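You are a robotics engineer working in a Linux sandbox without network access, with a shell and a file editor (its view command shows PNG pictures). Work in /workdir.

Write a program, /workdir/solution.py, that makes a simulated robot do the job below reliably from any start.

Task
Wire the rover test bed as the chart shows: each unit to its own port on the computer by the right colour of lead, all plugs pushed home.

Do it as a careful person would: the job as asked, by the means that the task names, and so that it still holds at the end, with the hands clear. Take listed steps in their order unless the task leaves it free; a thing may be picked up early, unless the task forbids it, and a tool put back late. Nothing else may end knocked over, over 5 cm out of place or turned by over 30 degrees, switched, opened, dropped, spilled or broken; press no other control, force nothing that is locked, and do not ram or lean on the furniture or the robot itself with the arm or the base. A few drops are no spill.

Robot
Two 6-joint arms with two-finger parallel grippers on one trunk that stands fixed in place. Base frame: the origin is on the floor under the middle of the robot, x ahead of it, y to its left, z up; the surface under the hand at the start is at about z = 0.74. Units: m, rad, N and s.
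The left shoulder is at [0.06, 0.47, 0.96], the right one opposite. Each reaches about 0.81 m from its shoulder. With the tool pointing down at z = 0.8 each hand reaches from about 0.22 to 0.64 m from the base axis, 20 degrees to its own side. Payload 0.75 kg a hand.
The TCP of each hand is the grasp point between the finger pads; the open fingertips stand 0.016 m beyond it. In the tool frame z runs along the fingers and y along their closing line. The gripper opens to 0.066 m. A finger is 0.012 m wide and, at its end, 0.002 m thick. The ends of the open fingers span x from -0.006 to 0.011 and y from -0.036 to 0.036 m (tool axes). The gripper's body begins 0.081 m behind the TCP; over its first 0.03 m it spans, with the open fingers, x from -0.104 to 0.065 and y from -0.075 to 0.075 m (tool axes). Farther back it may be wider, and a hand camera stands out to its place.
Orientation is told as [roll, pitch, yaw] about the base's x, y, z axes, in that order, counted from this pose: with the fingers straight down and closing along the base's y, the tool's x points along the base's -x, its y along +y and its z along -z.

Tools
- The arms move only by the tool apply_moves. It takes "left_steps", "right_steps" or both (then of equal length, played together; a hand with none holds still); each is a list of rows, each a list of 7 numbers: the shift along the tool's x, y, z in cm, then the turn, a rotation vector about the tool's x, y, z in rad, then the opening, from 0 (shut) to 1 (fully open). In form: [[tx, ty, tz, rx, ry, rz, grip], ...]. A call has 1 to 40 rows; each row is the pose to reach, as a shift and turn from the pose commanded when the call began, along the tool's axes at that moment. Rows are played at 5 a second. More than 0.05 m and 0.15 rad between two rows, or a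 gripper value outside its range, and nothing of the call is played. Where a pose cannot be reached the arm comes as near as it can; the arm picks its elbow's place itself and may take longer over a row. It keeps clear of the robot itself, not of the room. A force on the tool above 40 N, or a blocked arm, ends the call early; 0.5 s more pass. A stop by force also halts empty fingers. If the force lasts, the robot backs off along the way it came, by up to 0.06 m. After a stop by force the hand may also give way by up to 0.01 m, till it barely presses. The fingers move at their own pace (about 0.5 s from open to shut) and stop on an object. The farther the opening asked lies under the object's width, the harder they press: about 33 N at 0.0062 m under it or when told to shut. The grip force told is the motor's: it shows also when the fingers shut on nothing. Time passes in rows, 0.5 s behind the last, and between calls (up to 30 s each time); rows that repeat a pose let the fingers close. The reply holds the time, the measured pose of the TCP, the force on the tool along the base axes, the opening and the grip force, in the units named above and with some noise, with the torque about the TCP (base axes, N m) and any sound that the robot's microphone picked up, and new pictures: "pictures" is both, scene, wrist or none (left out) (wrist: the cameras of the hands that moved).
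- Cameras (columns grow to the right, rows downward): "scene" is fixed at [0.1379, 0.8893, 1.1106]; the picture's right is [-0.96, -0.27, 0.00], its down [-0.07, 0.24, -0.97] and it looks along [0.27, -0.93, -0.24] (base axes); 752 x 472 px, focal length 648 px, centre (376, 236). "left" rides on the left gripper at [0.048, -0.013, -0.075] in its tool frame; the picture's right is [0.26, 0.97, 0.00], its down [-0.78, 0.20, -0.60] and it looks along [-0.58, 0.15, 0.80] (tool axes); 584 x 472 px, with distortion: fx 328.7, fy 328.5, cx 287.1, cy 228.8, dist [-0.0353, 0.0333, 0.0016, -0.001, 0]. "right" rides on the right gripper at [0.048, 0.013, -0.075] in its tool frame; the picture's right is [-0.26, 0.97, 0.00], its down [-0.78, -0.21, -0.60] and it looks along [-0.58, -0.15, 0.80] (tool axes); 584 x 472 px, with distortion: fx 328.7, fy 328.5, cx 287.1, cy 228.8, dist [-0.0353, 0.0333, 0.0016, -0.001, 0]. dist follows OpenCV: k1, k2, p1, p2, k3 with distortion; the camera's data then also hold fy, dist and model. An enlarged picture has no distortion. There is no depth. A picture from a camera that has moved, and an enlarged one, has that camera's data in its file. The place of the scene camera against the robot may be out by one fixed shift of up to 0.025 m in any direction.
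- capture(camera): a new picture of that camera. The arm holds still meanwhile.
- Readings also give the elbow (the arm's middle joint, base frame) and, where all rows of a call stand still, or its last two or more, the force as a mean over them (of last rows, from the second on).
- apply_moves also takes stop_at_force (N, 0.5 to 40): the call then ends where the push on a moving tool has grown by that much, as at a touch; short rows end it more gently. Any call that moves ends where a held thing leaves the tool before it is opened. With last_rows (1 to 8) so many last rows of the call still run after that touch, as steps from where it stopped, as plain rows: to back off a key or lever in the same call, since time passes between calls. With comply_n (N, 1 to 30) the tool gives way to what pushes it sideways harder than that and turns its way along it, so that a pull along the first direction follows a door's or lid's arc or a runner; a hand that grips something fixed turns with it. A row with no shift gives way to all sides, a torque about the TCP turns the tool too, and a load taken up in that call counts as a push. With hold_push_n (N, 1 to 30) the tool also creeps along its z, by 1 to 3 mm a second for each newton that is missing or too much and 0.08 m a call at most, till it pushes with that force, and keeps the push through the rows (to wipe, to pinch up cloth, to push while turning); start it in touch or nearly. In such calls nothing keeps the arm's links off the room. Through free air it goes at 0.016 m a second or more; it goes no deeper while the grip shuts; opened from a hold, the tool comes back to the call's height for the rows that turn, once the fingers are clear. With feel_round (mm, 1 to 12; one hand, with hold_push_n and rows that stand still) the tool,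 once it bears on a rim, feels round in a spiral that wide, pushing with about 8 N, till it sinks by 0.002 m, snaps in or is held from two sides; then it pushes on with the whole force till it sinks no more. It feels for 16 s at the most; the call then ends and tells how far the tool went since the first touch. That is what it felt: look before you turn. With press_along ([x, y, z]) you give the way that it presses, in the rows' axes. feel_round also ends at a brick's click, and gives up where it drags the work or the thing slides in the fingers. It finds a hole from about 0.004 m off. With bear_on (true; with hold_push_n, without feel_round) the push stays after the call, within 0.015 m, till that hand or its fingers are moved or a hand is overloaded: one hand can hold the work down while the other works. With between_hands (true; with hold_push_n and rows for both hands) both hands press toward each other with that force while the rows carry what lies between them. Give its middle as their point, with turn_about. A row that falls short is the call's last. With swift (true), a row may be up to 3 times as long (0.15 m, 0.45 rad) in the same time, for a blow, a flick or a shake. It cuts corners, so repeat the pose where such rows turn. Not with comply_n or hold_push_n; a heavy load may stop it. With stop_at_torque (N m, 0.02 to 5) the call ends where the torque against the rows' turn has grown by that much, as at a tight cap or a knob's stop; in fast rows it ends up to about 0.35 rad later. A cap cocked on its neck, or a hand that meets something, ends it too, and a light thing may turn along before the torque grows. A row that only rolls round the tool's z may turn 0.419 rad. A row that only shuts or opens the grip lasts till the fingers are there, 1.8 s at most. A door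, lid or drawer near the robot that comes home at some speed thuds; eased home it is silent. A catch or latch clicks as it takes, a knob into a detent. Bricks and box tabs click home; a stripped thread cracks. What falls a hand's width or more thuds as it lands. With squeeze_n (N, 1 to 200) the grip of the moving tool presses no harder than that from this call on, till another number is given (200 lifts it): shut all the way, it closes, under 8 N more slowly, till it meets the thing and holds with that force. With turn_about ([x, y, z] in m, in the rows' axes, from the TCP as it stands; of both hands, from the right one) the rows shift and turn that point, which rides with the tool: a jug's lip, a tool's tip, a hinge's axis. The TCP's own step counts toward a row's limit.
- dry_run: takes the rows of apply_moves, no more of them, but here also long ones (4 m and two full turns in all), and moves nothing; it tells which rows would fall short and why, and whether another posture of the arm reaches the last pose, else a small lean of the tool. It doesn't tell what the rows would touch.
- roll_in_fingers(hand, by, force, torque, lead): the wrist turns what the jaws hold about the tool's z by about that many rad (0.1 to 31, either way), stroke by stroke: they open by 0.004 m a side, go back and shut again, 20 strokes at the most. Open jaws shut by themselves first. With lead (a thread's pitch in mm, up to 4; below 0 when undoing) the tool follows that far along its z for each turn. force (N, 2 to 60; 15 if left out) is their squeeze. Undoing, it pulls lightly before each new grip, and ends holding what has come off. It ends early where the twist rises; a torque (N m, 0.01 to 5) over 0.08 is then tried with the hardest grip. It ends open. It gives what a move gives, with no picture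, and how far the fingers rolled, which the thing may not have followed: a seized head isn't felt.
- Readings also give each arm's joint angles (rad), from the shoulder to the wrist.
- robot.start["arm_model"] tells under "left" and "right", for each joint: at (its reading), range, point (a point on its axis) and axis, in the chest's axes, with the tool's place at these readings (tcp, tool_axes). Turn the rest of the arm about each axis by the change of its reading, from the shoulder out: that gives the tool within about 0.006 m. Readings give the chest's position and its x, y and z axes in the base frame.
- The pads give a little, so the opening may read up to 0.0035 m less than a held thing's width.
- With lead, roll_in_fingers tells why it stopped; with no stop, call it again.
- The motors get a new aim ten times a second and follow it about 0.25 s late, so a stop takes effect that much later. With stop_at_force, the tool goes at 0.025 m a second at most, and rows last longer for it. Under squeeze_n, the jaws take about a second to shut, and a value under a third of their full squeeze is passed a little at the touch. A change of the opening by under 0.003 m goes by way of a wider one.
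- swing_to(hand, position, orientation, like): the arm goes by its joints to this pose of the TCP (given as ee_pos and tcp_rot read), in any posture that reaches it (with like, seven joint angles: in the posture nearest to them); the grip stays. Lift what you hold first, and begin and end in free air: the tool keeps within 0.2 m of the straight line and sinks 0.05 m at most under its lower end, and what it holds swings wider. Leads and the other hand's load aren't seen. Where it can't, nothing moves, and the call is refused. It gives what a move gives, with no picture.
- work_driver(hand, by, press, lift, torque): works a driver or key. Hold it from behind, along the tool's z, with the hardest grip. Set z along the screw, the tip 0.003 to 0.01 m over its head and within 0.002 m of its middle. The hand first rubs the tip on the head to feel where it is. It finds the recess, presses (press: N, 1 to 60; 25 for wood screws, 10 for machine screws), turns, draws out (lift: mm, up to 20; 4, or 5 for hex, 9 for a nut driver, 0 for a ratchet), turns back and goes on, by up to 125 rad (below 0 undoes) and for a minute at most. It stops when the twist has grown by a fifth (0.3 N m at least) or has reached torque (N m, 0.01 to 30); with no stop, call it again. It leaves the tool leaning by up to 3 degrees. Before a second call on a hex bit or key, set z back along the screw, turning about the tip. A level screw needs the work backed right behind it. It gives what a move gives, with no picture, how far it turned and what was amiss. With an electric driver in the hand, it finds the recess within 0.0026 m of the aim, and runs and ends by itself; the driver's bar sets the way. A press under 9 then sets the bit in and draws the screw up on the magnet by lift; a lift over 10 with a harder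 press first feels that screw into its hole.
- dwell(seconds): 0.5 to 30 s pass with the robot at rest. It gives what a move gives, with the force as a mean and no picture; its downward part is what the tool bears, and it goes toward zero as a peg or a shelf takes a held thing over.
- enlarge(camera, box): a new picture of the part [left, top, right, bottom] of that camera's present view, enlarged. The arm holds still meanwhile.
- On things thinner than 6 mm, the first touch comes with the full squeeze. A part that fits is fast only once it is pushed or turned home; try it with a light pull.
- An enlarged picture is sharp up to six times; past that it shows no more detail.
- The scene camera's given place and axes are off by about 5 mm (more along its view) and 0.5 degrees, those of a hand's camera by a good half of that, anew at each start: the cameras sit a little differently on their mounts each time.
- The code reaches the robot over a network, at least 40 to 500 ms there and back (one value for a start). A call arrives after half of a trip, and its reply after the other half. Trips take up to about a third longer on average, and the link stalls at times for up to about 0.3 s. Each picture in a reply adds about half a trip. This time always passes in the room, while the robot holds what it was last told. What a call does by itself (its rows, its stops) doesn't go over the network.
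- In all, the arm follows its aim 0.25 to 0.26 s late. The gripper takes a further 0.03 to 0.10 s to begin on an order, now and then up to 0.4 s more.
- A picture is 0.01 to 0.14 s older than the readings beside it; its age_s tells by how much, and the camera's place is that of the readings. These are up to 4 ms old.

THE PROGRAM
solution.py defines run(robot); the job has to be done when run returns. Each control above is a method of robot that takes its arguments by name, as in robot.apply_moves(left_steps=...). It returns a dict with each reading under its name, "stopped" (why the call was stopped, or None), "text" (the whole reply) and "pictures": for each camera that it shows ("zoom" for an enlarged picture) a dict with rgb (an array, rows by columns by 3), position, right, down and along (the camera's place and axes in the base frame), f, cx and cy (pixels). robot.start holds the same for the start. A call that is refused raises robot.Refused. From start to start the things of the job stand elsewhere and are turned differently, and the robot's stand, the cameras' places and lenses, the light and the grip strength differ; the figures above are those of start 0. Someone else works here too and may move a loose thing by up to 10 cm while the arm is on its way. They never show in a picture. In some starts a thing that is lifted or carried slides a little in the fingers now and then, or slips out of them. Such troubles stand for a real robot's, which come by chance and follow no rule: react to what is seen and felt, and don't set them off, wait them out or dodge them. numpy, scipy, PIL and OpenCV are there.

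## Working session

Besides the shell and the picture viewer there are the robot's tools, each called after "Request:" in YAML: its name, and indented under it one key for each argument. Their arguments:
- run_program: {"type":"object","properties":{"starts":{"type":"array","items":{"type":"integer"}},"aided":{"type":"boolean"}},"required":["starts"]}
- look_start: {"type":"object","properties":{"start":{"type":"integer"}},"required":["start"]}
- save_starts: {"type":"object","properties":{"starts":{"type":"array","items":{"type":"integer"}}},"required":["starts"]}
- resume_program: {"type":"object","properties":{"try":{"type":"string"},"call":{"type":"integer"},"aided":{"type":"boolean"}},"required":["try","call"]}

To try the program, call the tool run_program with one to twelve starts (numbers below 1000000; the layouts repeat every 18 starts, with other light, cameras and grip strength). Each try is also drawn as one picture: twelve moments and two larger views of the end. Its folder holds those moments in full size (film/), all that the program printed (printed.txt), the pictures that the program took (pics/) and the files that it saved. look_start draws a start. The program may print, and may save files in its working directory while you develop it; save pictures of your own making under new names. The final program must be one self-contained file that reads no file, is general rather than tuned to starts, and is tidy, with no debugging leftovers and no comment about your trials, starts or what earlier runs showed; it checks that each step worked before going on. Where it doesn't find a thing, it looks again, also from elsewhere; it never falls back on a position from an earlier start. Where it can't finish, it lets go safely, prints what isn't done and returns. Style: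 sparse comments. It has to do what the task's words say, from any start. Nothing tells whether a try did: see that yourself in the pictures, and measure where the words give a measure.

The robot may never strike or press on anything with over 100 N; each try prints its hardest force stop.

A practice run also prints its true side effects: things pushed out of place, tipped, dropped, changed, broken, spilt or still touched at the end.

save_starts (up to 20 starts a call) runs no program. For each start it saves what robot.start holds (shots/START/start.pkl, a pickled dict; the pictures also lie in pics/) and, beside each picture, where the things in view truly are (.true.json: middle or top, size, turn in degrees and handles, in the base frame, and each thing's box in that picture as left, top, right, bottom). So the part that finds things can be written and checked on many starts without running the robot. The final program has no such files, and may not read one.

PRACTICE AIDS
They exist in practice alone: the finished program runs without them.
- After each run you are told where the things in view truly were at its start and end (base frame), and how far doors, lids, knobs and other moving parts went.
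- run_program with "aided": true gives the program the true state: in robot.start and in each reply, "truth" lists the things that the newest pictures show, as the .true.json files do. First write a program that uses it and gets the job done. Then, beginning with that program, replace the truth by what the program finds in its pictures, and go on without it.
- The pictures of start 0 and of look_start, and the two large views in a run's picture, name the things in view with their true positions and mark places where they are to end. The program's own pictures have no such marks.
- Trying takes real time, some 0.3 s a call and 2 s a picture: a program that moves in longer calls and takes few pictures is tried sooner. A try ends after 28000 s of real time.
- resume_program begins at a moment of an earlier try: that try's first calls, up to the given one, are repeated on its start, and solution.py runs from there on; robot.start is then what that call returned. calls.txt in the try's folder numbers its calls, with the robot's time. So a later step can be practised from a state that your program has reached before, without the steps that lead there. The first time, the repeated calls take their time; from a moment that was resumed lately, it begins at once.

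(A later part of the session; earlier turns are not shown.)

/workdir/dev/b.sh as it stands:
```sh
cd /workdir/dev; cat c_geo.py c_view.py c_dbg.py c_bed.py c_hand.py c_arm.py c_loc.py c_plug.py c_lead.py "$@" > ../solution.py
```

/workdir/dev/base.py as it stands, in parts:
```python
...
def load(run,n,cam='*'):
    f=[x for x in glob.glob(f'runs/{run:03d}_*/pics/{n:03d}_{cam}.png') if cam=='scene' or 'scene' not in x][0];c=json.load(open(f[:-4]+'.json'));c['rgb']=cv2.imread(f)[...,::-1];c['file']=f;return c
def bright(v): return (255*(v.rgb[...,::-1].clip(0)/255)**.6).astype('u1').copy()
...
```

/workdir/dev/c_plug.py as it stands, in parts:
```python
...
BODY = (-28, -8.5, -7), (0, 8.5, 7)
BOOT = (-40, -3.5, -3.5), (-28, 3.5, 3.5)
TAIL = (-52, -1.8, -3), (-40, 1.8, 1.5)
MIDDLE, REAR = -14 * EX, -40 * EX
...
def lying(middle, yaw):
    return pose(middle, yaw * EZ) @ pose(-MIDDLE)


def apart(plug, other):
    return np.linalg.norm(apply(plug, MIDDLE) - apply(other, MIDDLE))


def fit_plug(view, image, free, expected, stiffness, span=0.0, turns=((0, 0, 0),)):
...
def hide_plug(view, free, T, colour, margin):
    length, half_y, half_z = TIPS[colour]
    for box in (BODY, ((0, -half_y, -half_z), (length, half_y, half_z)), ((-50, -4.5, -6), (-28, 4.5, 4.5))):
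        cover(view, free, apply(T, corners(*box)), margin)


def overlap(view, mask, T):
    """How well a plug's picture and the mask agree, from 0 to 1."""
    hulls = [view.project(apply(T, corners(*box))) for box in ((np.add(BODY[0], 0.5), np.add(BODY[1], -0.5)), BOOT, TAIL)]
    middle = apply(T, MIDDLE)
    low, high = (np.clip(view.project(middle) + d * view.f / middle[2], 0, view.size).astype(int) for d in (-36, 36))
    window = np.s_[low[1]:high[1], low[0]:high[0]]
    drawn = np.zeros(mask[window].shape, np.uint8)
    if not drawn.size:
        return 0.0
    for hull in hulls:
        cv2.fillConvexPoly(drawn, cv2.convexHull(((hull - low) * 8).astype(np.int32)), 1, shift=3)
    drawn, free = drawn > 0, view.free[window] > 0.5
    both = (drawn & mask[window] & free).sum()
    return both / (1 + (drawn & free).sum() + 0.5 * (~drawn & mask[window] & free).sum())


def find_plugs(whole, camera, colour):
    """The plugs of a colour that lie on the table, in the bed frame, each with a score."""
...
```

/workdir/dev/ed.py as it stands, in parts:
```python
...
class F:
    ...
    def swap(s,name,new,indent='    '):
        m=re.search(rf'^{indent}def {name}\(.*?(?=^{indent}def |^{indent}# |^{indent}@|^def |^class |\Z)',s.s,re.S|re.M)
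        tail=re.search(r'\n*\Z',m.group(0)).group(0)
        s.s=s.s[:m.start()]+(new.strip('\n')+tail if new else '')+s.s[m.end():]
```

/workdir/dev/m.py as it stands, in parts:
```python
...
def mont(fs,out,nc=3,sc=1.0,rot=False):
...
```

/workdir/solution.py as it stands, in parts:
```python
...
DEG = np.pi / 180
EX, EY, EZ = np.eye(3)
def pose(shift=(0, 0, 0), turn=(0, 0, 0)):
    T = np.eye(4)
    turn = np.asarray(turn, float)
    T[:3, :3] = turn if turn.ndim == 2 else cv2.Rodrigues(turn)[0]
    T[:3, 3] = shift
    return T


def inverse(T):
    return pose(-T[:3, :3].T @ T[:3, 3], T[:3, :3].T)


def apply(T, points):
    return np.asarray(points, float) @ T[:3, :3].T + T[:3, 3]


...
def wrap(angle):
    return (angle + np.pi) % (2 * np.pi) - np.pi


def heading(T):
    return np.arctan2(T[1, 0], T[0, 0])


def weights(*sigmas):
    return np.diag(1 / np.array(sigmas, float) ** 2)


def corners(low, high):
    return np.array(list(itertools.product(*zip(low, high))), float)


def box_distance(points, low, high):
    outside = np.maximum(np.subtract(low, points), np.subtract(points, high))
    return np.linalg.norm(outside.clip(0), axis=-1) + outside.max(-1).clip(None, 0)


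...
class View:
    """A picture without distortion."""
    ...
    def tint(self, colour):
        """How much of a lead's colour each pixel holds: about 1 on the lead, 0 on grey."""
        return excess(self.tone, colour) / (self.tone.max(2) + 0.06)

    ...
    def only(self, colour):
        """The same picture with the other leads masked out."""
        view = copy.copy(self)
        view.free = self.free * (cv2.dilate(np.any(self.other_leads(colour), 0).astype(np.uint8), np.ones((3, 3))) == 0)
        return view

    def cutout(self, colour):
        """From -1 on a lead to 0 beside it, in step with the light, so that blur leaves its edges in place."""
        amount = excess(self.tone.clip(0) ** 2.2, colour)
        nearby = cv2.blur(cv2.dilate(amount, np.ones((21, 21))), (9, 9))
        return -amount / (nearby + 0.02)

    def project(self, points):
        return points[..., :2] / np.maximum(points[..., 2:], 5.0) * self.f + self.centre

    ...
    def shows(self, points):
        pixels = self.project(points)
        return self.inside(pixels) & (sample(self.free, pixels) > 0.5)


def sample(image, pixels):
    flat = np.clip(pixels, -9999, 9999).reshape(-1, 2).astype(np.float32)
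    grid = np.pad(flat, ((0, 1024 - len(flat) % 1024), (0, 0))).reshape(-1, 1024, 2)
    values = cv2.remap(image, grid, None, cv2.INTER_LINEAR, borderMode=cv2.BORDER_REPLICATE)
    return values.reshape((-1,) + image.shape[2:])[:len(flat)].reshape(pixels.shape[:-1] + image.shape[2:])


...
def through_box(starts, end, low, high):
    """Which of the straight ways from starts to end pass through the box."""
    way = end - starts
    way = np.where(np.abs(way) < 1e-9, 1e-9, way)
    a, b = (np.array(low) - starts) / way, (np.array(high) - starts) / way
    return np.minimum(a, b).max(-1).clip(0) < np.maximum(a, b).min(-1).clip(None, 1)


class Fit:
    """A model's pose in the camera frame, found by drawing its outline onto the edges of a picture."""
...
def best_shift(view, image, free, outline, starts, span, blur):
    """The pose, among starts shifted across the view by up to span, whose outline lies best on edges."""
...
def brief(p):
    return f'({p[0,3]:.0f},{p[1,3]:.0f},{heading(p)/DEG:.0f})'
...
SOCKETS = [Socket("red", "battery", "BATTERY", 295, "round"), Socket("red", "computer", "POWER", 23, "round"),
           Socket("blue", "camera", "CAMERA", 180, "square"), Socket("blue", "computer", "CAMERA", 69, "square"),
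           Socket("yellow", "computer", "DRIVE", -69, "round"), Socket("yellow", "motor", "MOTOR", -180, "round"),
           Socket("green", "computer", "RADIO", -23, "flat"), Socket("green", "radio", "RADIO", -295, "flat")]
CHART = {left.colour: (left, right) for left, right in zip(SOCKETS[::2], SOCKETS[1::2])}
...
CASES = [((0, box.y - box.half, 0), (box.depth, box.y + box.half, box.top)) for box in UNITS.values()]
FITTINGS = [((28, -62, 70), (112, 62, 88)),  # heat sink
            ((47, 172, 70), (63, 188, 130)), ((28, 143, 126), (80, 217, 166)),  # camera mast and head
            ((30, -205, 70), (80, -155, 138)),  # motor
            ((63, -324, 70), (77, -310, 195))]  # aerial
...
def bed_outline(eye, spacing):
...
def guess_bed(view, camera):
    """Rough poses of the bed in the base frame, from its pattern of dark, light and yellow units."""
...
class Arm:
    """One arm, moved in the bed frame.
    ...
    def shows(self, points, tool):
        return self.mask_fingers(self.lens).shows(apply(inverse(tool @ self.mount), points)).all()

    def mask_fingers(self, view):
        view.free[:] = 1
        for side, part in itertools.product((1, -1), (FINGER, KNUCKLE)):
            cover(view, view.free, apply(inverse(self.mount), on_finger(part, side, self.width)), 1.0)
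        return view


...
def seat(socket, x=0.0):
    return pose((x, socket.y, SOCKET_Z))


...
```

```bash
cd /workdir; sed -n 362,392p dev/c_job.py; ls runs | tail -14; ls runs/018_start16 runs/018_start16/film; sh dev/lg.sh 018_start16 200 | tail -50; cat dev/lg.sh dev/tr.sh dev/base.py dev/m.py
```

```text
        raise Trouble(f"the {colour} plug does not lie as it was seen")

    def part_leads(self, move, view):
        """Where another lead may hang over the plug, comes down with shut fingers and spreads them under it."""
        arm, plug = move.arm, squared(move.plug, move.twist)
        T = inverse(arm.camera) @ plug
        leads, outside = np.any(view.other_leads(move.socket.colour), 0), np.ones_like(view.grey)
        cover(view, outside, apply(T, np.vstack([corners((-30, -22, 7), (-8, 22, 7)), corners((-48, -24, 36), (-14, 24, 36))])), 1)
        if (leads * view.free * (outside == 0)).sum() < 40:
            return False
        gaps = cv2.distanceTransform((~leads).astype(np.uint8), cv2.DIST_L2, 5) * T[2, 3] / view.f

        def room(y):
            return min(4, sample(gaps, view.project(apply(T, np.linspace((-20, y, 8), (-28, y, 36), 12)))).min())

        sides = sorted((0, 6, -6, 12, -12), key=lambda y: abs(y) / 12 - room(y))
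        y, z = sides[self.failures[move.socket] % 2], 12 + 4.8 * abs(np.sin(move.lean))
        trace("  parting", y, [round(float(room(y)), 1) for y in sides])
        arm.set_opening(0)
        stops = [gripping(plug, move.lean, place) for place in ((-24, y, 38), (-17, y, z), (-17, 0, z))]
        arm.go(*stops[:2], pace=5)
        for stop in stops[1:]:
            arm.settle(stop, PINCH, (3, 3, 1.5), 2)
        arm.set_opening(opening_for(move.twist) + 4)
        return True

    def caught_lead(self, arm, colour):
        """Whether another lead runs between the fingers: it then crosses their rim an odd number of times."""
        view, up = arm.look(), TIP_OUTER + 40 * REAR_SLOPE
        ends = [on_finger(np.multiply(point, (1, 0.5, 1)), side, arm.width) for point, side in
                ((up, 1), (TIP_OUTER, 1), (TIP_OUTER, -1), (up, -1))]
017_start8
017_start9
018_start10
018_start11
018_start12
018_start13
018_start14
018_start15
018_start16
018_start17
018_start21
018_start22
018_start26
018_start27
runs/018_start16:
calls.txt
dbg
film
film.png
log.pkl
log.txt
pics
printed.txt
solution.py

runs/018_start16/film:
00_0s.png
01_23s.png
02_41s.png
03_70s.png
04_95s.png
05_112s.png
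06_145s.png
07_173s.png
08_218s.png
09_272s.png
10_323s.png
11_400s.png
 survey 136.50 b(-63,-178,-1) b(-51,-47,1) y(-144,-73,-21) y(-103,51,-18) g(-88,-244,7) g(-72,-373,7) []
 order {'blue': 24.0, 'yellow': 28.4, 'green': 47.6} b-47>180:0.3 y-73>-180:0.0 b-178>69:5.0 b-47>69:16.0
 plan blue 180 left 2.35 lean 42 twist -20 (-51,-47,1) None 
 hover [-0.5 -3.3 0.3 -4. -0.4 -7.3]
#32 near [1.0] 96 [ 2. -0.4 -0.6 0.5 -1. 1.1] [-49.8 -51.4 6.4 -0.7 -0.4 -5.3]
 grip [-0.6 -0.6 -1.8] 15.80 [ 1.9 -5.1 0.3]
 tow 205.00 (-86,-98,-73) 0.44
 NOSNAP
 survey 190.20 b(-89,-109,-62) y(-105,64,51) y(-143,31,-153) g(-87,-244,7) g(-72,-373,7) []
 order {'blue': 12.1, 'yellow': 36.3, 'green': 38.2} b-109>69:0.0 y31>-180:0.0 g-244>-23:0.3 g-373>-295:1.4
 plan blue 69 left 0.66 lean 45 twist 0 (-89,-109,-62) None 
 hover [ 1.1 0.1 -0.3 2.3 -5.9 -1.4]
#44 near [1.0] 93 [ 1. -0.8 -0.2 -1.8 1.7 -0.9] [ -88.3 -111.3 6.2 0.4 0.1 -64.4]
 grip [-0.2 0.6 -1.5] 16.10 [ 0.5 -1.3 0. ]
 survey 233.80 y(-98,90,16) g(-87,-243,8) g(-72,-373,7) ['yellow']
 order {'yellow': 24.0, 'green': 24.0} g-243>-23:0.3 g-373>-295:1.4 g-243>-295:16.1 g-373>-23:21.0
 plan green -23 right 0.25 lean 36 twist 0 (-87,-243,8) None 
 hover [-0.6 -0. 0.4 -2.8 1.4 -1.2]
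#52 near [1.0] 102 [ 2. -0.1 -1.1 0.8 -1.1 0.9] [ -86. -243.5 6.2 0. -0. 7.6]
 grip [-0.3 0.7 -0.9] 15.80 [-3.1 -0.1 3.2]
 tow -23.00 (-91,-325,-70) 0.17
 EXTRA green [((0.4276905100751072), array([ -86.1, -313. , 6.7, 3.9, -4.5, -61.6]))]
 survey 280.00 g(-86,-313,-62) ['yellow']
 order {'yellow': 24.0, 'green': 12.0} g-313>-295:0.0
 plan green -295 right 0.34 lean 24 twist 0 (-86,-313,-62) None 
#59 no bed
 hover [-0.5 -3.7 0.5 -6.4 2.1 -3.8]
#60 near [1.0] 106 [ 0.8 -0.2 -1.1 0.7 -0.1 0.1] [ -89.5 -315.2 5.8 -0. 0.4 -65.4]
 grip [-1.2 0.4 -0.2] 15.80 [2.1 2.4 2.3]
 survey 321.10 y(-99,90,16) ['yellow']
 order {'yellow': 24.0} y90>-69:38.0 y90>-180:38.0
 plan yellow -69 left 1.70 lean 11 twist 180 (-193,43,31) (-270,-4,31) CABLE 
 search left ((330, 380, 1020), 10, 0)
#67 no bed
 search right ((330, 380, 1020), 10, 0)
 search left ((330, 110, 1000), -25, 0)
 search right ((330, 110, 1000), -25, 0)
 search left ((260, 150, 1020), -20, -22)
 search right ((260, 150, 1020), -20, -22)
 search left ((280, 430, 1020), 15, -22)
#73 no bed
 search right ((280, 430, 1020), 15, -22)
#74 no bed
 search left ((420, 470, 1000), 25, 0)
#75 bed left 1 17 1.00 [0. 0. 0.] [0. 0. 0.] POOR
 search right ((420, 470, 1000), 25, 0)
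#76 bed right 3 26 0.67 [0. 0. 0.] [0. 0. 0.] POOR
 search left ((380, 230, 920), 0, 0)
 search right ((380, 230, 920), 0, 0)
 order {'yellow': 24.0}
grep -v -e "  bed .* $" -e " push " -e settled -e again -e " held " -e "fingers [lr]" -e "first [lr]" runs/$1/log.txt | sed 's/np.float64//g; s/  */ /g' | cut -c1-${2:-170}
# troubles of a run with their context
for d in runs/$1*; do if grep -q TROUBLE $d/log.txt; then echo "== $d"; grep -v -e "  bed " -e order -e " push " -e settled -e EXTRA -e NOSNAP -e " search " $d/log.txt | awk '/ survey /{buf=""} {buf=buf $0 "\n"} /TROUBLE/{printf "%s",buf; buf=""}' | sed 's/np.float64//g; s/  */ /g' | cut -c1-${2:-160}; fi; done
import json,pickle,glob,sys,time,os
from m import mont
import numpy as np,cv2
np.set_printoptions(precision=2,suppress=True,linewidth=220)
def load(run,n,cam='*'):
    f=[x for x in glob.glob(f'runs/{run:03d}_*/pics/{n:03d}_{cam}.png') if cam=='scene' or 'scene' not in x][0];c=json.load(open(f[:-4]+'.json'));c['rgb']=cv2.imread(f)[...,::-1];c['file']=f;return c
def bright(v): return (255*(v.rgb[...,::-1].clip(0)/255)**.6).astype('u1').copy()
def dots(im,u,col=(0,0,255),r=7):
    for x in np.clip(u,-999,9999):cv2.circle(im,tuple((x*8).astype(int).tolist()),r,col,-1,16,3)
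def dbg(f):
    sys.path.insert(0,'.')
    import solution as S
    d=pickle.load(open(f,'rb'));raw=dict(d['raw'],rgb=cv2.imdecode(d['raw']['rgb'],1))
    v=S.View(raw);v.free=np.unpackbits(d['free'])[:v.grey.size].reshape(v.grey.shape).astype('f4')
    return d,v
import sys,cv2,numpy as np
def mont(fs,out,nc=3,sc=1.0,rot=False):
    ims=[cv2.imread(f) if isinstance(f,str) else f for f in fs]
    if rot: ims=[np.ascontiguousarray(i[::-1,::-1]) for i in ims]
    ims=[cv2.resize(i,None,fx=sc,fy=sc,interpolation=cv2.INTER_AREA) for i in ims]
    h=max(i.shape[0] for i in ims);w=max(i.shape[1] for i in ims)
    nr=-(-len(ims)//nc)
    M=np.zeros((nr*h,nc*w,3),np.uint8)
    for k,i in enumerate(ims):
        M[k//nc*h:k//nc*h+i.shape[0],k%nc*w:k%nc*w+i.shape[1]]=i
        if isinstance(fs[k],str): cv2.putText(M,fs[k].split('/')[-1][:-4],(k%nc*w+4,k//nc*h+14),0,.45,(255,0,255),1)
    cv2.imwrite(out,M)
if __name__=='__main__':
    a=sys.argv[1:]
    rot=a[0]=='-r'
    if rot:a=a[1:]
    mont(a[2:],'view/m.png',int(a[0]),float(a[1]),rot)
```

View /workdir/start0/pics/000_scene.png

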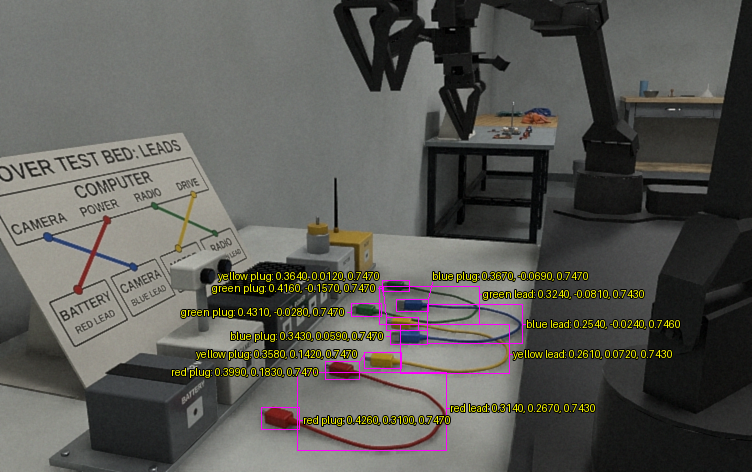

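```bash
cd /workdir; grep -n -e survey -e "^#" runs/018_start16/log.txt | grep -B2 survey | cut -c1-100; sh dev/lg.sh 018_start16 200 | head -20
```

```text
10:#10   bed left 3 415 0.78 [-2.  -1.4  1. ] [-0.9  0.1 -0.4] 
11:#11   bed right 1 439 0.82 [ 0.8 -0.6  0.1] [-0.4 -0.1 -0.3] 
12: survey 34.70 r(-166,96,17) r(-208,228,16) b(-63,-178,-1) b(-52,-47,0) y(-102,52,-20) y(-145,-72,
--
36:#20   bed left 3 397 0.77 [-0.7  0.1 -0.6] [0.  0.2 0.2] 
37:#21   bed right 1 417 0.83 [1.5 0.6 0.4] [-0.  -0.3  0.4] 
38: survey 86.70 r(-163,84,-47) b(-63,-178,-1) b(-52,-47,0) y(-103,53,-20) y(-144,-73,-20) g(-88,-24
--
57:#29   bed left 3 361 0.75 [-0.6 -0.4 -0. ] [-0.1  0.2  0.1] 
58:#30   bed right 1 395 0.83 [ 0.1  0.3 -0.1] [-0.   0.   0.1] 
59: survey 136.50 b(-63,-178,-1) b(-51,-47,1) y(-144,-73,-21) y(-103,51,-18) g(-88,-244,7) g(-72,-37
--
87:#41   bed left 3 358 0.78 [-0.4 -0.  -0.2] [0.  0.2 0.1] 
88:#42   bed right 1 380 0.86 [0.  0.2 0.1] [-0.  0.  0.] 
89: survey 190.20 b(-89,-109,-62) y(-105,64,51) y(-143,31,-153) g(-87,-244,7) g(-72,-373,7) []
--
106:#49   bed left 3 326 0.77 [-0.5 -0.2 -0.1] [-0.   0.1  0. ] 
107:#50   bed right 1 343 0.85 [0.  0.1 0. ] [-0.  0.  0.] 
108: survey 233.80 y(-98,90,16) g(-87,-243,8) g(-72,-373,7) ['yellow']
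--
126:#57   bed left 3 287 0.72 [-0.7  0.6  0.2] [0.  0.1 0.1] 
127:#58   bed right 1 316 0.84 [-0.3 -0.5 -0. ] [-0.1  0.1 -0.1] 
129: survey 280.00 g(-86,-313,-62) ['yellow']
--
147:#65   bed left 3 271 0.75 [-0.3  0.3  0.3] [-0.  0.  0.] 
148:#66   bed right 1 308 0.83 [-0.3 -0.3 -0. ] [-0.1  0.1 -0.1] 
149: survey 321.10 y(-99,90,16) ['yellow']
 survey 34.70 r(-166,96,17) r(-208,228,16) b(-63,-178,-1) b(-52,-47,0) y(-102,52,-20) y(-145,-72,-20) g(-88,-243,8) ['green']
 order {'red': 26.5, 'blue': 27.0, 'yellow': 28.4, 'green': 50.1} r228>295:0.0 r96>23:0.0 b-47>180:0.3 y-72>-180:0.0
 plan red 295 left 0.22 lean 24 twist 0 (-208,228,16) None 
 search left ((330, 380, 1020), 10, 0)
#12 no bed
 search right ((330, 380, 1020), 10, 0)
 order {'red': 26.5, 'blue': 27.0, 'yellow': 28.4, 'green': 50.1} r228>295:-3.0 r96>23:0.0 b-47>180:0.4 y-72>-180:0.0
 plan red 295 left 0.22 lean 24 twist 0 (-208,228,16) None 
 hover [-0.2 3.8 0.5 10.2 4.9 2.5]
#15 near [1.0] 107 [ 1.4 -0.1 -0.6 -1.7 -0.3 -0.3] [-208.2 232.2 5.9 -0.1 0.4 17.3]
 grip [-0.6 -1.3 0.7] 15.80 [-2.7 3. 2.3]
 tow 295.00 (-166,96,17) 1.11
 survey 86.70 r(-163,84,-47) b(-63,-178,-1) b(-52,-47,0) y(-103,53,-20) y(-144,-73,-20) g(-88,-243,8) g(-72,-373,7) []
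 order {'red': 14.5, 'blue': 27.0, 'yellow': 28.4, 'green': 50.1} r84>23:0.0 b-47>180:0.3 y-73>-180:0.0 b-178>69:5.0
 plan red 23 left 1.13 lean 45 twist 0 (-163,84,-47) None 
 hover [-1. -0.6 0.5 3.7 -0.2 1.4]
 parting 12 [1.9, 0.0, 0.0, 0.0, 0.0]
#23 near [1.0] 103 [ 2.8 0.5 -0.8 -1.4 -1.7 -0.7] [-161.5 82.4 6.2 -0.1 -0.1 -46.3]
 grip [-1.1 -0.6 0.6] 15.80 [-1.3 2. 2.9]
#24 caught [0 0 0]
```

```bash
cd /workdir; d=runs/018_start16/dbg; python3 dev/m.py 3 1 $d/029.jpg $d/041.jpg $d/049.jpg $d/065.jpg $d/069.jpg $d/077.jpg
```

```text
(no output)
```

View /workdir/view/m.png

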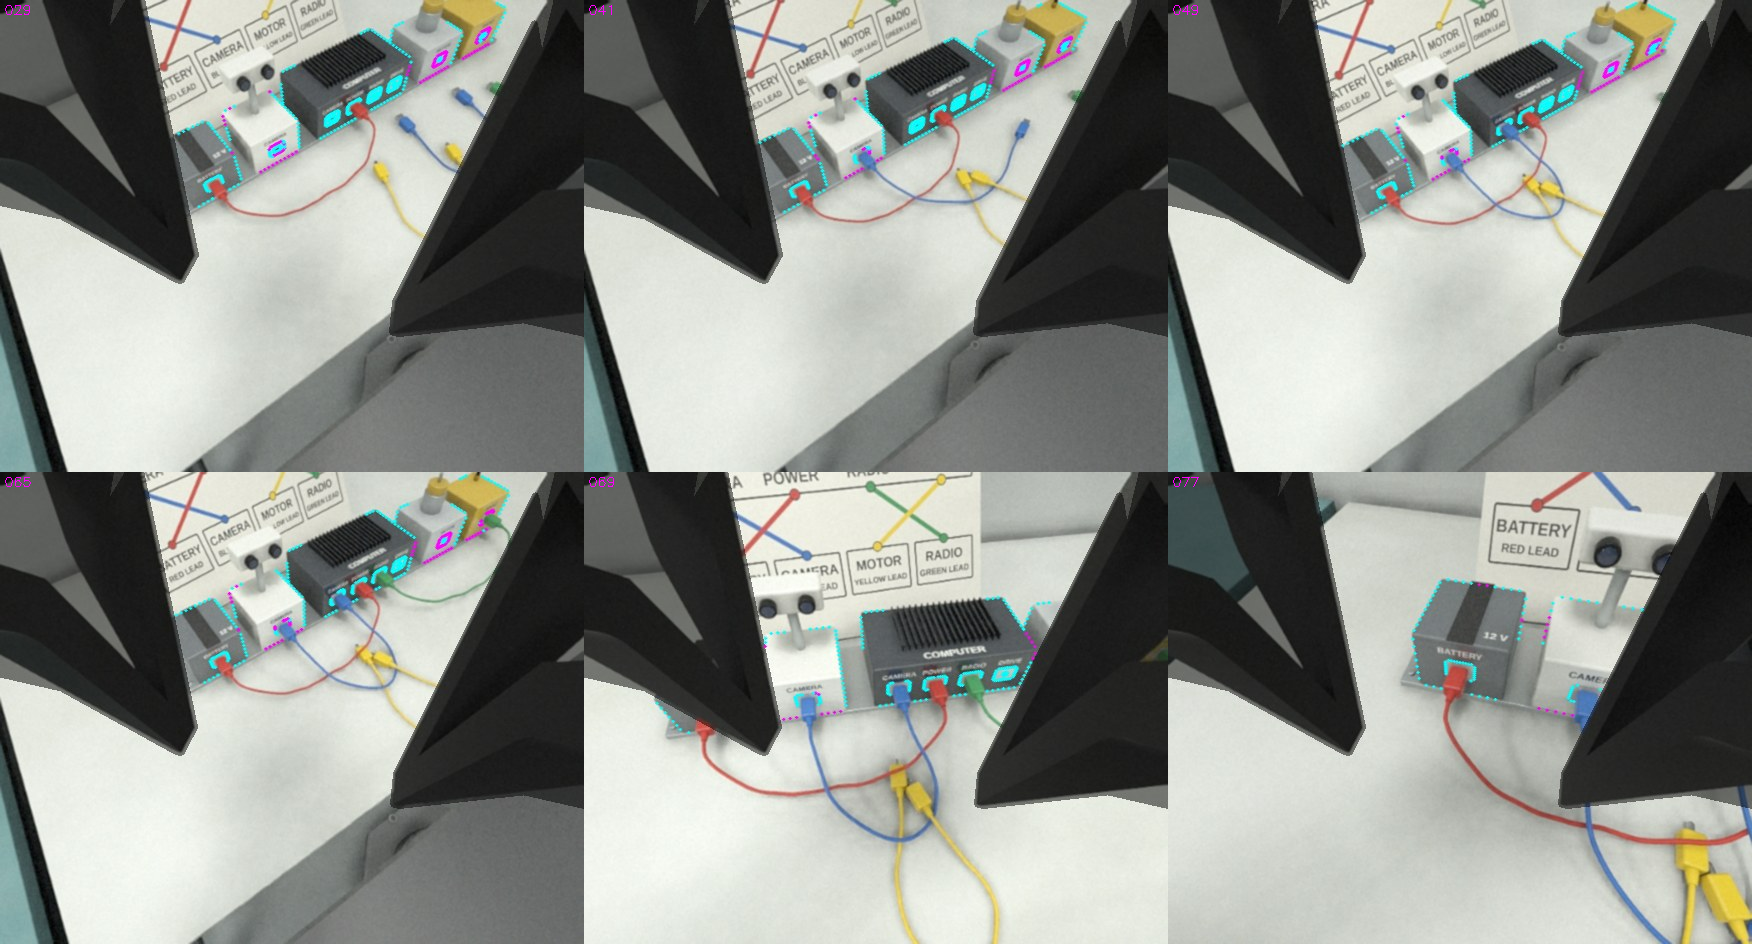

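```bash
cd /workdir; cat dev/t2.py dev/t7.py dev/t8.py dev/ed.py; ls runs/018_start16/pics | head -20; ls runs/018_start16/pics | wc -l; du -sh runs; df -h . | tail -1; nproc
```

```text
from base import *
sys.path.insert(0,'.')
from solution import *
B=pickle.load(open('dev/beds.pkl','rb'));LAY=pickle.load(open('dev/lay.pkl','rb'))
ims=[];tt=0
for s in range(18):
  st=pickle.load(open(f'shots/{s}/start.pkl','rb'))
  class R:
    start=st
    def capture(camera):return st
  for side in('left','right'):
    a=Arm(R,side);v=a.look();cam=inverse(B[s,side][0])@a.camera
    out=[];t0=time.time()
    for c in CHART:
      F=find_plugs(v,cam,c)
      tr=[LAY[s][0]@p for p in LAY[s][1][c]]
      for sc,P in F:
        P=B[s,side][0]@P;t=min(tr,key=lambda t:apart(t,P))
        out.append(f"{c[0]}{sc:.2f}/{apart(t,P):.0f}/{wrap(heading(P)-heading(t))/DEG:.0f}")
      for t in tr:
        u=v.project(apply(inverse(a.camera)@t,corners((-55,-28,0),(20,28,0))))
        if (v.inside(u)&(sample(v.free,u)>.5)).all() and not any(apart(t,B[s,side][0]@P)<50 for _,P in F):out.append('MISS'+c)
    tt+=time.time()-t0
    print(s,side[0],*out)
print(tt/36)
from base import *
sys.path.insert(0,'.')
import solution as S
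from solution import *
S.trace=lambda *a,**k:print(*a)
for a in sys.argv[1:]:
    r,n=a.split(':');d,v=dbg(f'runs/{r}/dbg/{int(n):03d}.pkl');t=time.time()
    refit_plug(v,d['camera'],d['plug'],d['colour']);print(a,round(time.time()-t,1),[(round(s,2),offset(p)/U) for s,p in find_plugs(v,d['camera'],d['colour'])])
from base import *
sys.path.insert(0,'.')
import solution as S
from solution import *
S.trace=lambda *a,**k:None
LAY=pickle.load(open('dev/lay.pkl','rb'))
def cable(a,b):
    t=np.linspace(0,1,120)[:,None]
    for k in range(260,40,-10):
        c0,c1,c2,c3=apply(a,(-40,0,0)),apply(a,(-k,0,0)),apply(b,(-k,0,0)),apply(b,(-40,0,0))
        P=(1-t)**3*c0+3*t*(1-t)**2*c1+3*t*t*(1-t)*c2+t**3*c3
        if np.linalg.norm(np.diff(P,axis=0),axis=1).sum()<355:break
    P=np.vstack([P]+[apply(p,np.mgrid[-40:1:4,-8:9:4,:1].reshape(3,-1).T) for p in (a,b)]);P[:,2]=4
    return P
for s in map(int,sys.argv[1:]) if len(sys.argv)>1 else range(18):
    class R: start=pickle.load(open(f'shots/{s}/start.pkl','rb'))
    w=Wiring(R);t0=time.process_time()
    for a in w.arms:a.bed=LAY[s][0];a.travel=lambda T,a=a,**k:setattr(a,'went',(T@a.held)[1,3])
    w.loose={c:list(v) for c,v in LAY[s][1].items()};out=[]
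    for n in range(20):
        w.note_obstacles(*w.arms)
        if len(w.plugged)==8:break
        for c in CHART:w.cables[c]=cable(*(w.loose[c]+[seat(k) for k in CHART[c] if k in w.plugged]))
        m=w.choose()
        if m is None: out.append('NONE');break
        c=m.socket.colour;tag=f"{m.arm.side[0].upper()}:{c[0]}{m.plug[1,3]:.0f}"+(f"t{m.twist/DEG:.0f}" if m.twist else '')
        cc=cover_cost(m.plug,c,w.wired())
        if cc>.5:tag+=f'[cov{cc:.0f}]'
        if m.by_cable: out.append(tag+'CABLE');break
        w.loose[c]=[p for p in w.loose[c] if p is not m.plug]
        if m.spot is None:
            tag+=f'>{m.socket.y}'
            if w.loose[c]:
                m.arm.held=inverse(gripping(np.eye(4),m.lean));m.arm.went=m.socket.y;w.tow(m);m.arm.held=None
                if m.arm.went!=m.socket.y:tag+=f'tow{m.arm.went:.0f}'
                o=towed(w.loose[c][0],(-85,m.arm.went,0),TOW_LENGTH);k=[k for k in CHART[c] if k!=m.socket][0]
                w.loose[c]=[lying(apply(o,MIDDLE),resting_yaw(apply(o,MIDDLE),seat(m.socket),k))]
            w.plugged.append(m.socket)
        else:
            o=w.other_end(m.plug,c);mid=apply(m.spot,MIDDLE);sp=lying(mid,resting_yaw(mid,o,m.socket))
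            w.relays[m.socket].append(m.spot);w.loose[c].append(sp);tag+='~'+brief(sp)+('A' if w.in_work!=m.socket else '')
        if m.cost>5: tag+=f'${m.cost:.0f}'
        out.append(tag)
    print(s,LAY[s][0][:2,3].round(),f'{time.process_time()-t0:.0f}s',*out,flush=True)
import re
class F:
    def __init__(s,n): s.n=n;s.s=open(n).read()
    def __enter__(s): return s
    def __exit__(s,t,*a):
        if t is None: open(s.n,'w').write(s.s)
    def rep(s,a,b):
        assert a in s.s,a
        s.s=s.s.replace(a,b)
    def swap(s,name,new,indent='    '):
        m=re.search(rf'^{indent}def {name}\(.*?(?=^{indent}def |^{indent}# |^{indent}@|^def |^class |\Z)',s.s,re.S|re.M)
        tail=re.search(r'\n*\Z',m.group(0)).group(0)
        s.s=s.s[:m.start()]+(new.strip('\n')+tail if new else '')+s.s[m.end():]
000_left.json
000_left.png
000_right.json
000_right.png
000_scene.json
000_scene.png
005_left.json
005_left.png
007_left.json
007_left.png
010_left.json
010_left.png
012_left.json
012_left.png
015_left.json
015_left.png
019_right.json
019_right.png
021_right.json
021_right.png
158
2.0G	runs
/dev/vda        252G  3.4G   78G   5% /
2
```

```bash
cd /workdir; cat > dev/mkset.py <<'E'
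from base import *
sys.path.insert(0,'.')
import solution as S
from solution import *
S.trace=lambda *a,**k:None
out=pickle.load(open('dev/set.pkl','rb')) if os.path.exists('dev/set.pkl') else {}
class R: start=pickle.load(open('shots/0/start.pkl','rb'))
arms={s:Arm(R,s) for s in('left','right')}
def pic(f):
    c=json.load(open(f[:-4]+'.json'));c['rgb']=cv2.imread(f)[...,::-1];return c
for run in sys.argv[1:]:
  for f in sorted(glob.glob(f'runs/{run}*/pics/*_left.png')+glob.glob(f'runs/{run}*/pics/*_right.png')):
    c=json.load(open(f[:-4]+'.json'))
    if f in out or c['position'][2]<.97 or int(f.split('/')[-1][:3])<30:continue
    a=arms[f.split('_')[-1][:-4]];view=a.mask_fingers(View(pic(f)))
    camera=pose(np.array(c['position'])*1000,np.array([c[k] for k in('right','down','along')]).T);best=None
    for bed in guess_bed(view,camera):
        T=inverse(camera)@bed
        starts=[pose(d*EZ,r*DEG*EZ)@T for d in(-12,0,12) for r in(-3,-1.5,0,1.5,3)]
        T=best_shift(view,view.grey,view.free,bed_outline(inverse(T)[:3,3],2.5),starts,18,2.5)
        fit=Fit(view,view.grey,view.free,lambda eye:bed_outline(eye,2),T,T,weights(30,30,30,.06,.06,.06),(8,6,5,4,3,3))
        best=fit if best is None or fit.count>best.count else best
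        if best.share>.7:break
    print(f,best.count,round(best.share,2),flush=True)
    out[f]=inverse(best.pose) if best.share>.6 and best.count>100 else None
pickle.dump(out,open('dev/set.pkl','wb'))
E
time python3 dev/mkset.py 018_start16
```

```text
Traceback (most recent call last):
  File "/workdir/dev/mkset.py", line 21, in <module>
    fit=Fit(view,view.grey,view.free,lambda eye:bed_outline(eye,2),T,T,weights(30,30,30,.06,.06,.06),(8,6,5,4,3,3))
TypeError: Fit.__init__() missing 1 required positional argument: 'least'

real	0m0.965s
user	0m1.073s
sys	0m0.080s
```

```bash
cd /workdir; sed -i 's/(8,6,5,4,3,3))/(8,6,5,4,3,3),.04)/' dev/mkset.py; time python3 dev/mkset.py 018_start16 | tail -32 | awk '{printf "%s %s %s; ", substr($1,23),$2,$3}'; (python3 dev/mkset.py 017 018 > /tmp/mkset.out 2>&1 &)
```

```text
030_right.png 529 0.83; 034_left.png 24 0.51; 038_right.png 65 0.57; 070_left.png 515 0.75; 071_right.png 507 0.8; 111_left.png 482 0.71; 112_right.png 491 0.77; 156_left.png 487 0.71; 157_right.png 489 0.77; 191_left.png 465 0.67; 192_right.png 466 0.73; 227_left.png 431 0.62; 228_right.png 444 0.7; 260_left.png 428 0.62; 261_right.png 467 0.7; 266_left.png 60 0.41; 269_right.png 54 0.47; 273_left.png 329 0.75; 276_right.png 329 0.73; 279_left.png 333 0.7; 282_right.png 299 0.73; 286_left.png 26 0.13; 289_right.png 35 0.14; 292_left.png 26 0.9; 296_right.png 28 0.28; 299_left.png 59 0.23; 302_right.png 184 0.77; 
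real	0m19.256s
user	0m19.347s
sys	0m1.458s
```

```bash
cd /workdir; cp solution.py dev/old018.py; cd dev; cat > /tmp/e.py <<'E'
from ed import F
with F('c_plug.py') as f:
    f.swap('overlap','''
def overlap(view, mask, T):
    """How well the mask fills a plug's picture and leaves its rim clear, from 0 to 1."""
    hulls = [view.project(apply(T, corners(*box))) for box in ((np.add(BODY[0], 0.5), np.add(BODY[1], -0.5)), BOOT, TAIL)]
    middle = apply(T, MIDDLE)
    scale = view.f / max(30, middle[2])
    low, high = (np.clip(view.project(middle) + d * scale, 0, view.size).astype(int) for d in (-40, 40))
    window = np.s_[low[1]:high[1], low[0]:high[0]]
    outside = np.ones(mask[window].shape, np.uint8)
    if not outside.size:
        return 0.0
    for hull in hulls:
        cv2.fillConvexPoly(outside, cv2.convexHull(((hull - low) * 8).astype(np.int32)), 0, shift=3)
    distance = cv2.distanceTransform(outside, cv2.DIST_L2, 3)[view.free[window] > 0.5] / scale
    filled = mask[window][view.free[window] > 0.5]
    return filled[distance == 0].sum() / (1 + (distance == 0).sum() + 0.6 * filled[(0 < distance) & (distance < 6)].sum())
''','')
    f.swap('find_plugs','''
def lumps(whole, view, camera, colour):
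    """The patches of the table that a lead's colour covers as widely as a plug does."""
    def disc(size):
        return cv2.getStructuringElement(cv2.MORPH_ELLIPSE, (size, size))

    table = np.stack(np.mgrid[-400:120:1.5, -640:640:1.5, 7:8], -1)[:, :, 0]
    pixels = view.project(apply(inverse(camera), table)).astype(np.float32).clip(-99, 9999)
    own, hidden = ((cv2.remap(image, pixels, None, cv2.INTER_LINEAR) > 0.4).astype(np.uint8)
                   for image in (whole.tint(colour) * whole.free, whole.free - view.free))
    covered = own | hidden & cv2.morphologyEx(own, cv2.MORPH_CLOSE, disc(9))
    covered &= (table[..., 0] < -2) | (np.abs(table[..., 1]) > 364)
    thick = cv2.distanceTransform(covered, cv2.DIST_L2, 5) * 1.5 > 6.5
    count, labels = cv2.connectedComponents(cv2.dilate(thick.astype(np.uint8), disc(5)))
    patches = [table[labels == label] for label in range(1, count)]
    return [patch for patch in patches if len(patch) < 1300
            and not any(through_box(patch.mean(0), camera[:3, 3], *box) for box in CASES + FITTINGS)]


def find_plugs(whole, camera, colour, least=0.55):
    """The plugs of a colour that lie on the table, in the bed frame, each with a score."""
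    view, image, mask = whole.only(colour), whole.cutout(colour), whole.tint(colour) > 0.4

    def plug_on(patch):
        guesses = [inverse(camera) @ lying(patch.mean(0), yaw * DEG) @ pose(d * EX)
                   for yaw in range(0, 360, 15) for d in (-6, 1, 8)]
        scores = np.array([overlap(view, mask, T) for T in guesses])
        best = int(scores.argmax())
        reverse = max(np.arange(best + 30, best + 43) % len(guesses), key=scores.item)
        fits = [fit_plug(view, image, view.free, guesses[k], weights(8, 8, 1, 0.05, 0.05, 0.2)) for k in (best, reverse)]
        fit = max(fits, key=lambda fit: overlap(view, mask, fit.pose) + 0.02 * (camera @ fit.pose)[0, 0])
        shown = whole.shows(apply(fit.pose, corners((-34, -8, -6), (0, 8, 6)))).mean()
        return overlap(view, mask, fit.pose) * shown * (shown > 0.7 and fit.share > 0.8 * least), camera @ fit.pose

    found = []
    for patch in lumps(whole, view, camera, colour):
        found.append(plug_on(patch))
        if found[-1][0] < 0.75 or len(patch) > 330:  # two plugs may touch
            spread = patch - patch.mean(0)
            half = spread @ np.linalg.eigh(spread.T @ spread)[1][:, -1] > 0
            found += [plug_on(patch[half]), plug_on(patch[~half])]
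    return distinct([item for item in found if item[0] > least])


def distinct(found):
    """Keeps the best of the scored plugs that stand for the same one."""
    kept = []
    for score, plug in sorted(found, key=lambda item: -item[0]):
        middles = np.reshape([apply(inverse(other) @ plug, MIDDLE) for _, other in kept], (-1, 3))
        if (box_distance(middles, *BODY) > 5).all():
            kept.append((score, plug))
    return kept
''','')
E
PYTHONPATH=. python3 /tmp/e.py; sh b.sh c_job.py; cd ..; cat > dev/t9.py <<'E'
from base import *
sys.path.insert(0,'.')
import solution as S, old018 as O
from solution import *
S.trace=lambda *a,**k:None
SET=pickle.load(open('dev/set.pkl','rb'))
class R: start=pickle.load(open('shots/0/start.pkl','rb'))
arms={s:Arm(R,s) for s in('left','right')}
def pic(f):
    c=json.load(open(f[:-4]+'.json'));c['rgb']=cv2.imread(f)[...,::-1];return c
ims=[];tn=to=0;sc=[]
for f,cam in SET.items():
    if cam is None or not any(a in f for a in sys.argv[1:]):continue
    v=arms[f.split('_')[-1][:-4]].mask_fingers(View(pic(f)))
    for s in SOCKETS:
        pts=apply(inverse(cam)@seat(s),np.mgrid[-24:-3:4,-4:5:4,:1].reshape(3,-1).T)
        if (sample(v.tint(s.colour),v.project(pts))>.3).mean()>.5: hide_plug(v,v.free,inverse(cam)@seat(s),s.colour,3)
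    for c in CHART:
        t0=time.time();N=find_plugs(v,cam,c);t1=time.time();Ol=O.find_plugs(v,cam,c);tn+=t1-t0;to+=time.time()-t1
        same=lambda p,L:any(apart(p,q)<6 and abs(wrap(heading(p)-heading(q)))<.25 for _,q in L)
        sc+=[s for s,p in N if same(p,Ol)]
        d=[('N',s,p) for s,p in N if not same(p,Ol)]+[('O',s,p) for s,p in Ol if not same(p,N)]
        if d:
            print(len(ims),f[5:].replace('pics/',''),c,*[f'{k}{s:.2f}{brief(p)}' for k,s,p in d])
            im=bright(v);u=v.project(apply(inverse(cam)@d[0][2],MIDDLE));K=3
            im=cv2.warpAffine(im,np.array([[K,0,120-K*u[0]],[0,K,120-K*u[1]]]),(240,240))
            for k,s,p in d:
                w=((v.project(apply(inverse(cam)@p,[(-14,0,0),(12,0,0)]))-u)*K+120).astype(int).tolist()
                cv2.arrowedLine(im,w[0],w[1],(0,0,0) if k=='N' else (255,0,255),1,16)
            im=np.ascontiguousarray(im[::-1,::-1]);cv2.putText(im,str(len(ims)),(3,14),0,.5,(255,0,255));ims.append(im)
print(len(sc),np.quantile(sc,[0,.02,.1,.5,.9]),tn,to)
if ims:mont(ims[:42],'view/m.png',7)
E
python3 dev/t9.py 018_start16
```

```text
0 018_start16/156_left.png yellow N0.83(-102,55,-19) N0.77(-118,44,30) O0.64(-143,31,-153)
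1 018_start16/157_right.png yellow N0.74(-121,46,33)
2 018_start16/191_left.png yellow N0.82(-115,77,24) O0.69(-103,95,43)
3 018_start16/227_left.png yellow N0.77(-115,78,23)
4 018_start16/228_right.png yellow N0.75(-143,65,-147)
5 018_start16/260_left.png yellow N0.79(-116,77,22)
6 018_start16/261_right.png yellow N0.74(-116,76,16)
7 018_start16/273_left.png yellow N0.80(-115,75,15)
8 018_start16/279_left.png yellow N0.80(-115,74,15) N0.74(-127,85,-169)
43 [0.6 0.6 0.6 0.8 0.8] 12.553402662277222 8.59195327758789
```

View /workdir/view/m.png

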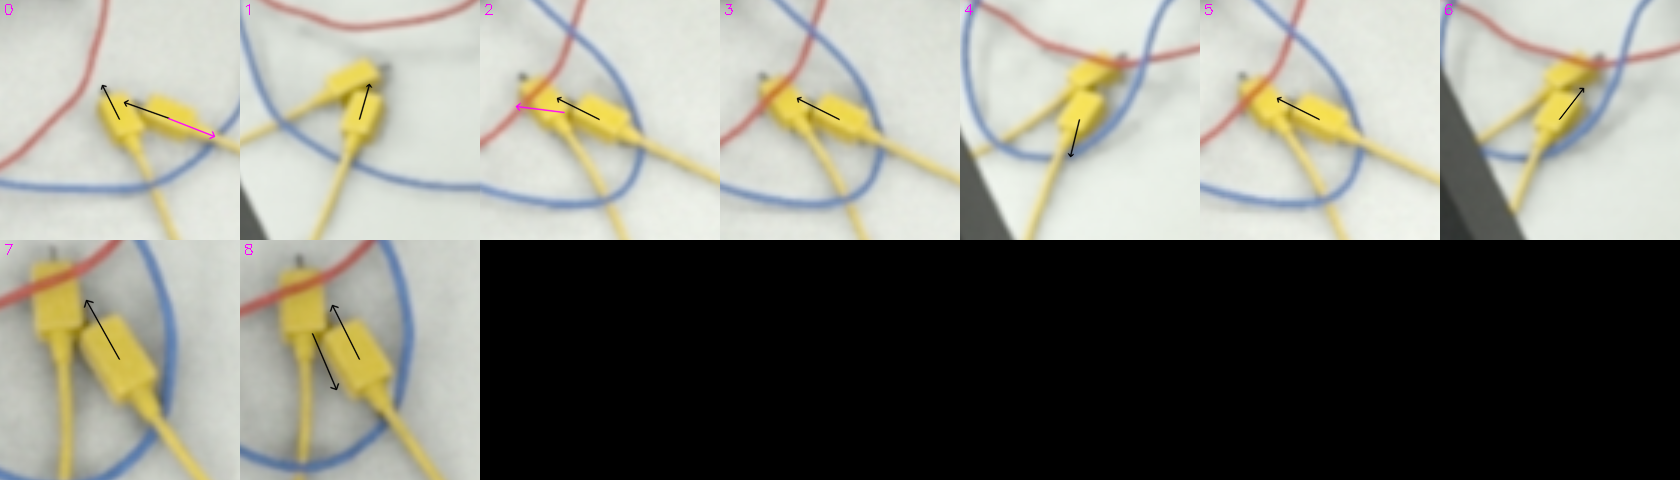

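```bash
cd /workdir; cat > dev/t10.py <<'E'
from base import *
sys.path.insert(0,'.')
import solution as S
from solution import *
SET=pickle.load(open('dev/set.pkl','rb'))
class R: start=pickle.load(open('shots/0/start.pkl','rb'))
arms={s:Arm(R,s) for s in('left','right')}
def pic(f):
    c=json.load(open(f[:-4]+'.json'));c['rgb']=cv2.imread(f)[...,::-1];return c
ims=[];_f=S.fit_plug
for a in sys.argv[1:]:
    r,n,c,x,y=a.split(':');f=f'runs/{r}/pics/{n}.png';cam=SET[f]
    v=arms[f.split('_')[-1][:-4]].mask_fingers(View(pic(f)));fits=[]
    S.fit_plug=lambda *a,**k:(fits.append(_f(*a,**k)),fits[-1])[1]
    N=find_plugs(v,cam,c);o=v.only(c)
    print(a,[len(p) for p in lumps(v,o,cam,c)],*[f'{brief(cam@f.pose)}s{f.share:.2f}o{overlap(o,v.tint(c)>.4,f.pose):.2f}' for f in fits])
    P=apply(inverse(cam),(float(x),float(y),7));u=v.project(P);K=3*P[2]/v.f
    W=lambda im:np.ascontiguousarray(cv2.warpAffine(im,np.array([[K,0,150-K*u[0]],[0,K,150-K*u[1]]]),(300,300))[::-1,::-1])
    ims+=[W(bright(v)),W((np.dstack([1-o.free,v.tint(c)>.4,v.tint(c).clip(0,1)])*255).astype('u1')),W((np.dstack([-v.cutout(c).clip(-1,0)]*3)*255).astype('u1'))]
mont(ims,'view/m.png',6)
E
python3 dev/t10.py 018_start16:{227_left,228_right,273_left,279_left}:yellow:-120:80
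```

```text
018_start16:227_left:yellow:-120:80 [460] (-134,59,-123)s0.42o0.74 (-104,95,43)s0.53o0.73 (-137,58,-143)s0.60o0.67 (-115,78,23)s0.82o0.77 (-102,95,40)s0.50o0.74 (-124,74,-134)s0.47o0.70
018_start16:228_right:yellow:-120:80 [435] (-110,89,25)s0.53o0.69 (-143,65,-147)s0.51o0.75 (-102,92,24)s0.74o0.75 (-128,81,-157)s0.65o0.67 (-102,93,26)s0.72o0.77 (-127,81,-154)s0.66o0.67
018_start16:273_left:yellow:-120:80 [356] (-128,67,-123)s0.41o0.69 (-102,94,50)s0.34o0.69 (-115,75,15)s0.86o0.80 (-142,69,-168)s0.72o0.69 (-101,94,52)s0.44o0.63 (-128,84,-167)s0.48o0.73
018_start16:279_left:yellow:-120:80 [376] (-100,94,51)s0.41o0.63 (-127,67,-126)s0.35o0.70 (-115,74,15)s0.90o0.80 (-142,68,-168)s0.69o0.68 (-100,94,51)s0.41o0.61 (-127,85,-169)s0.50o0.74
```

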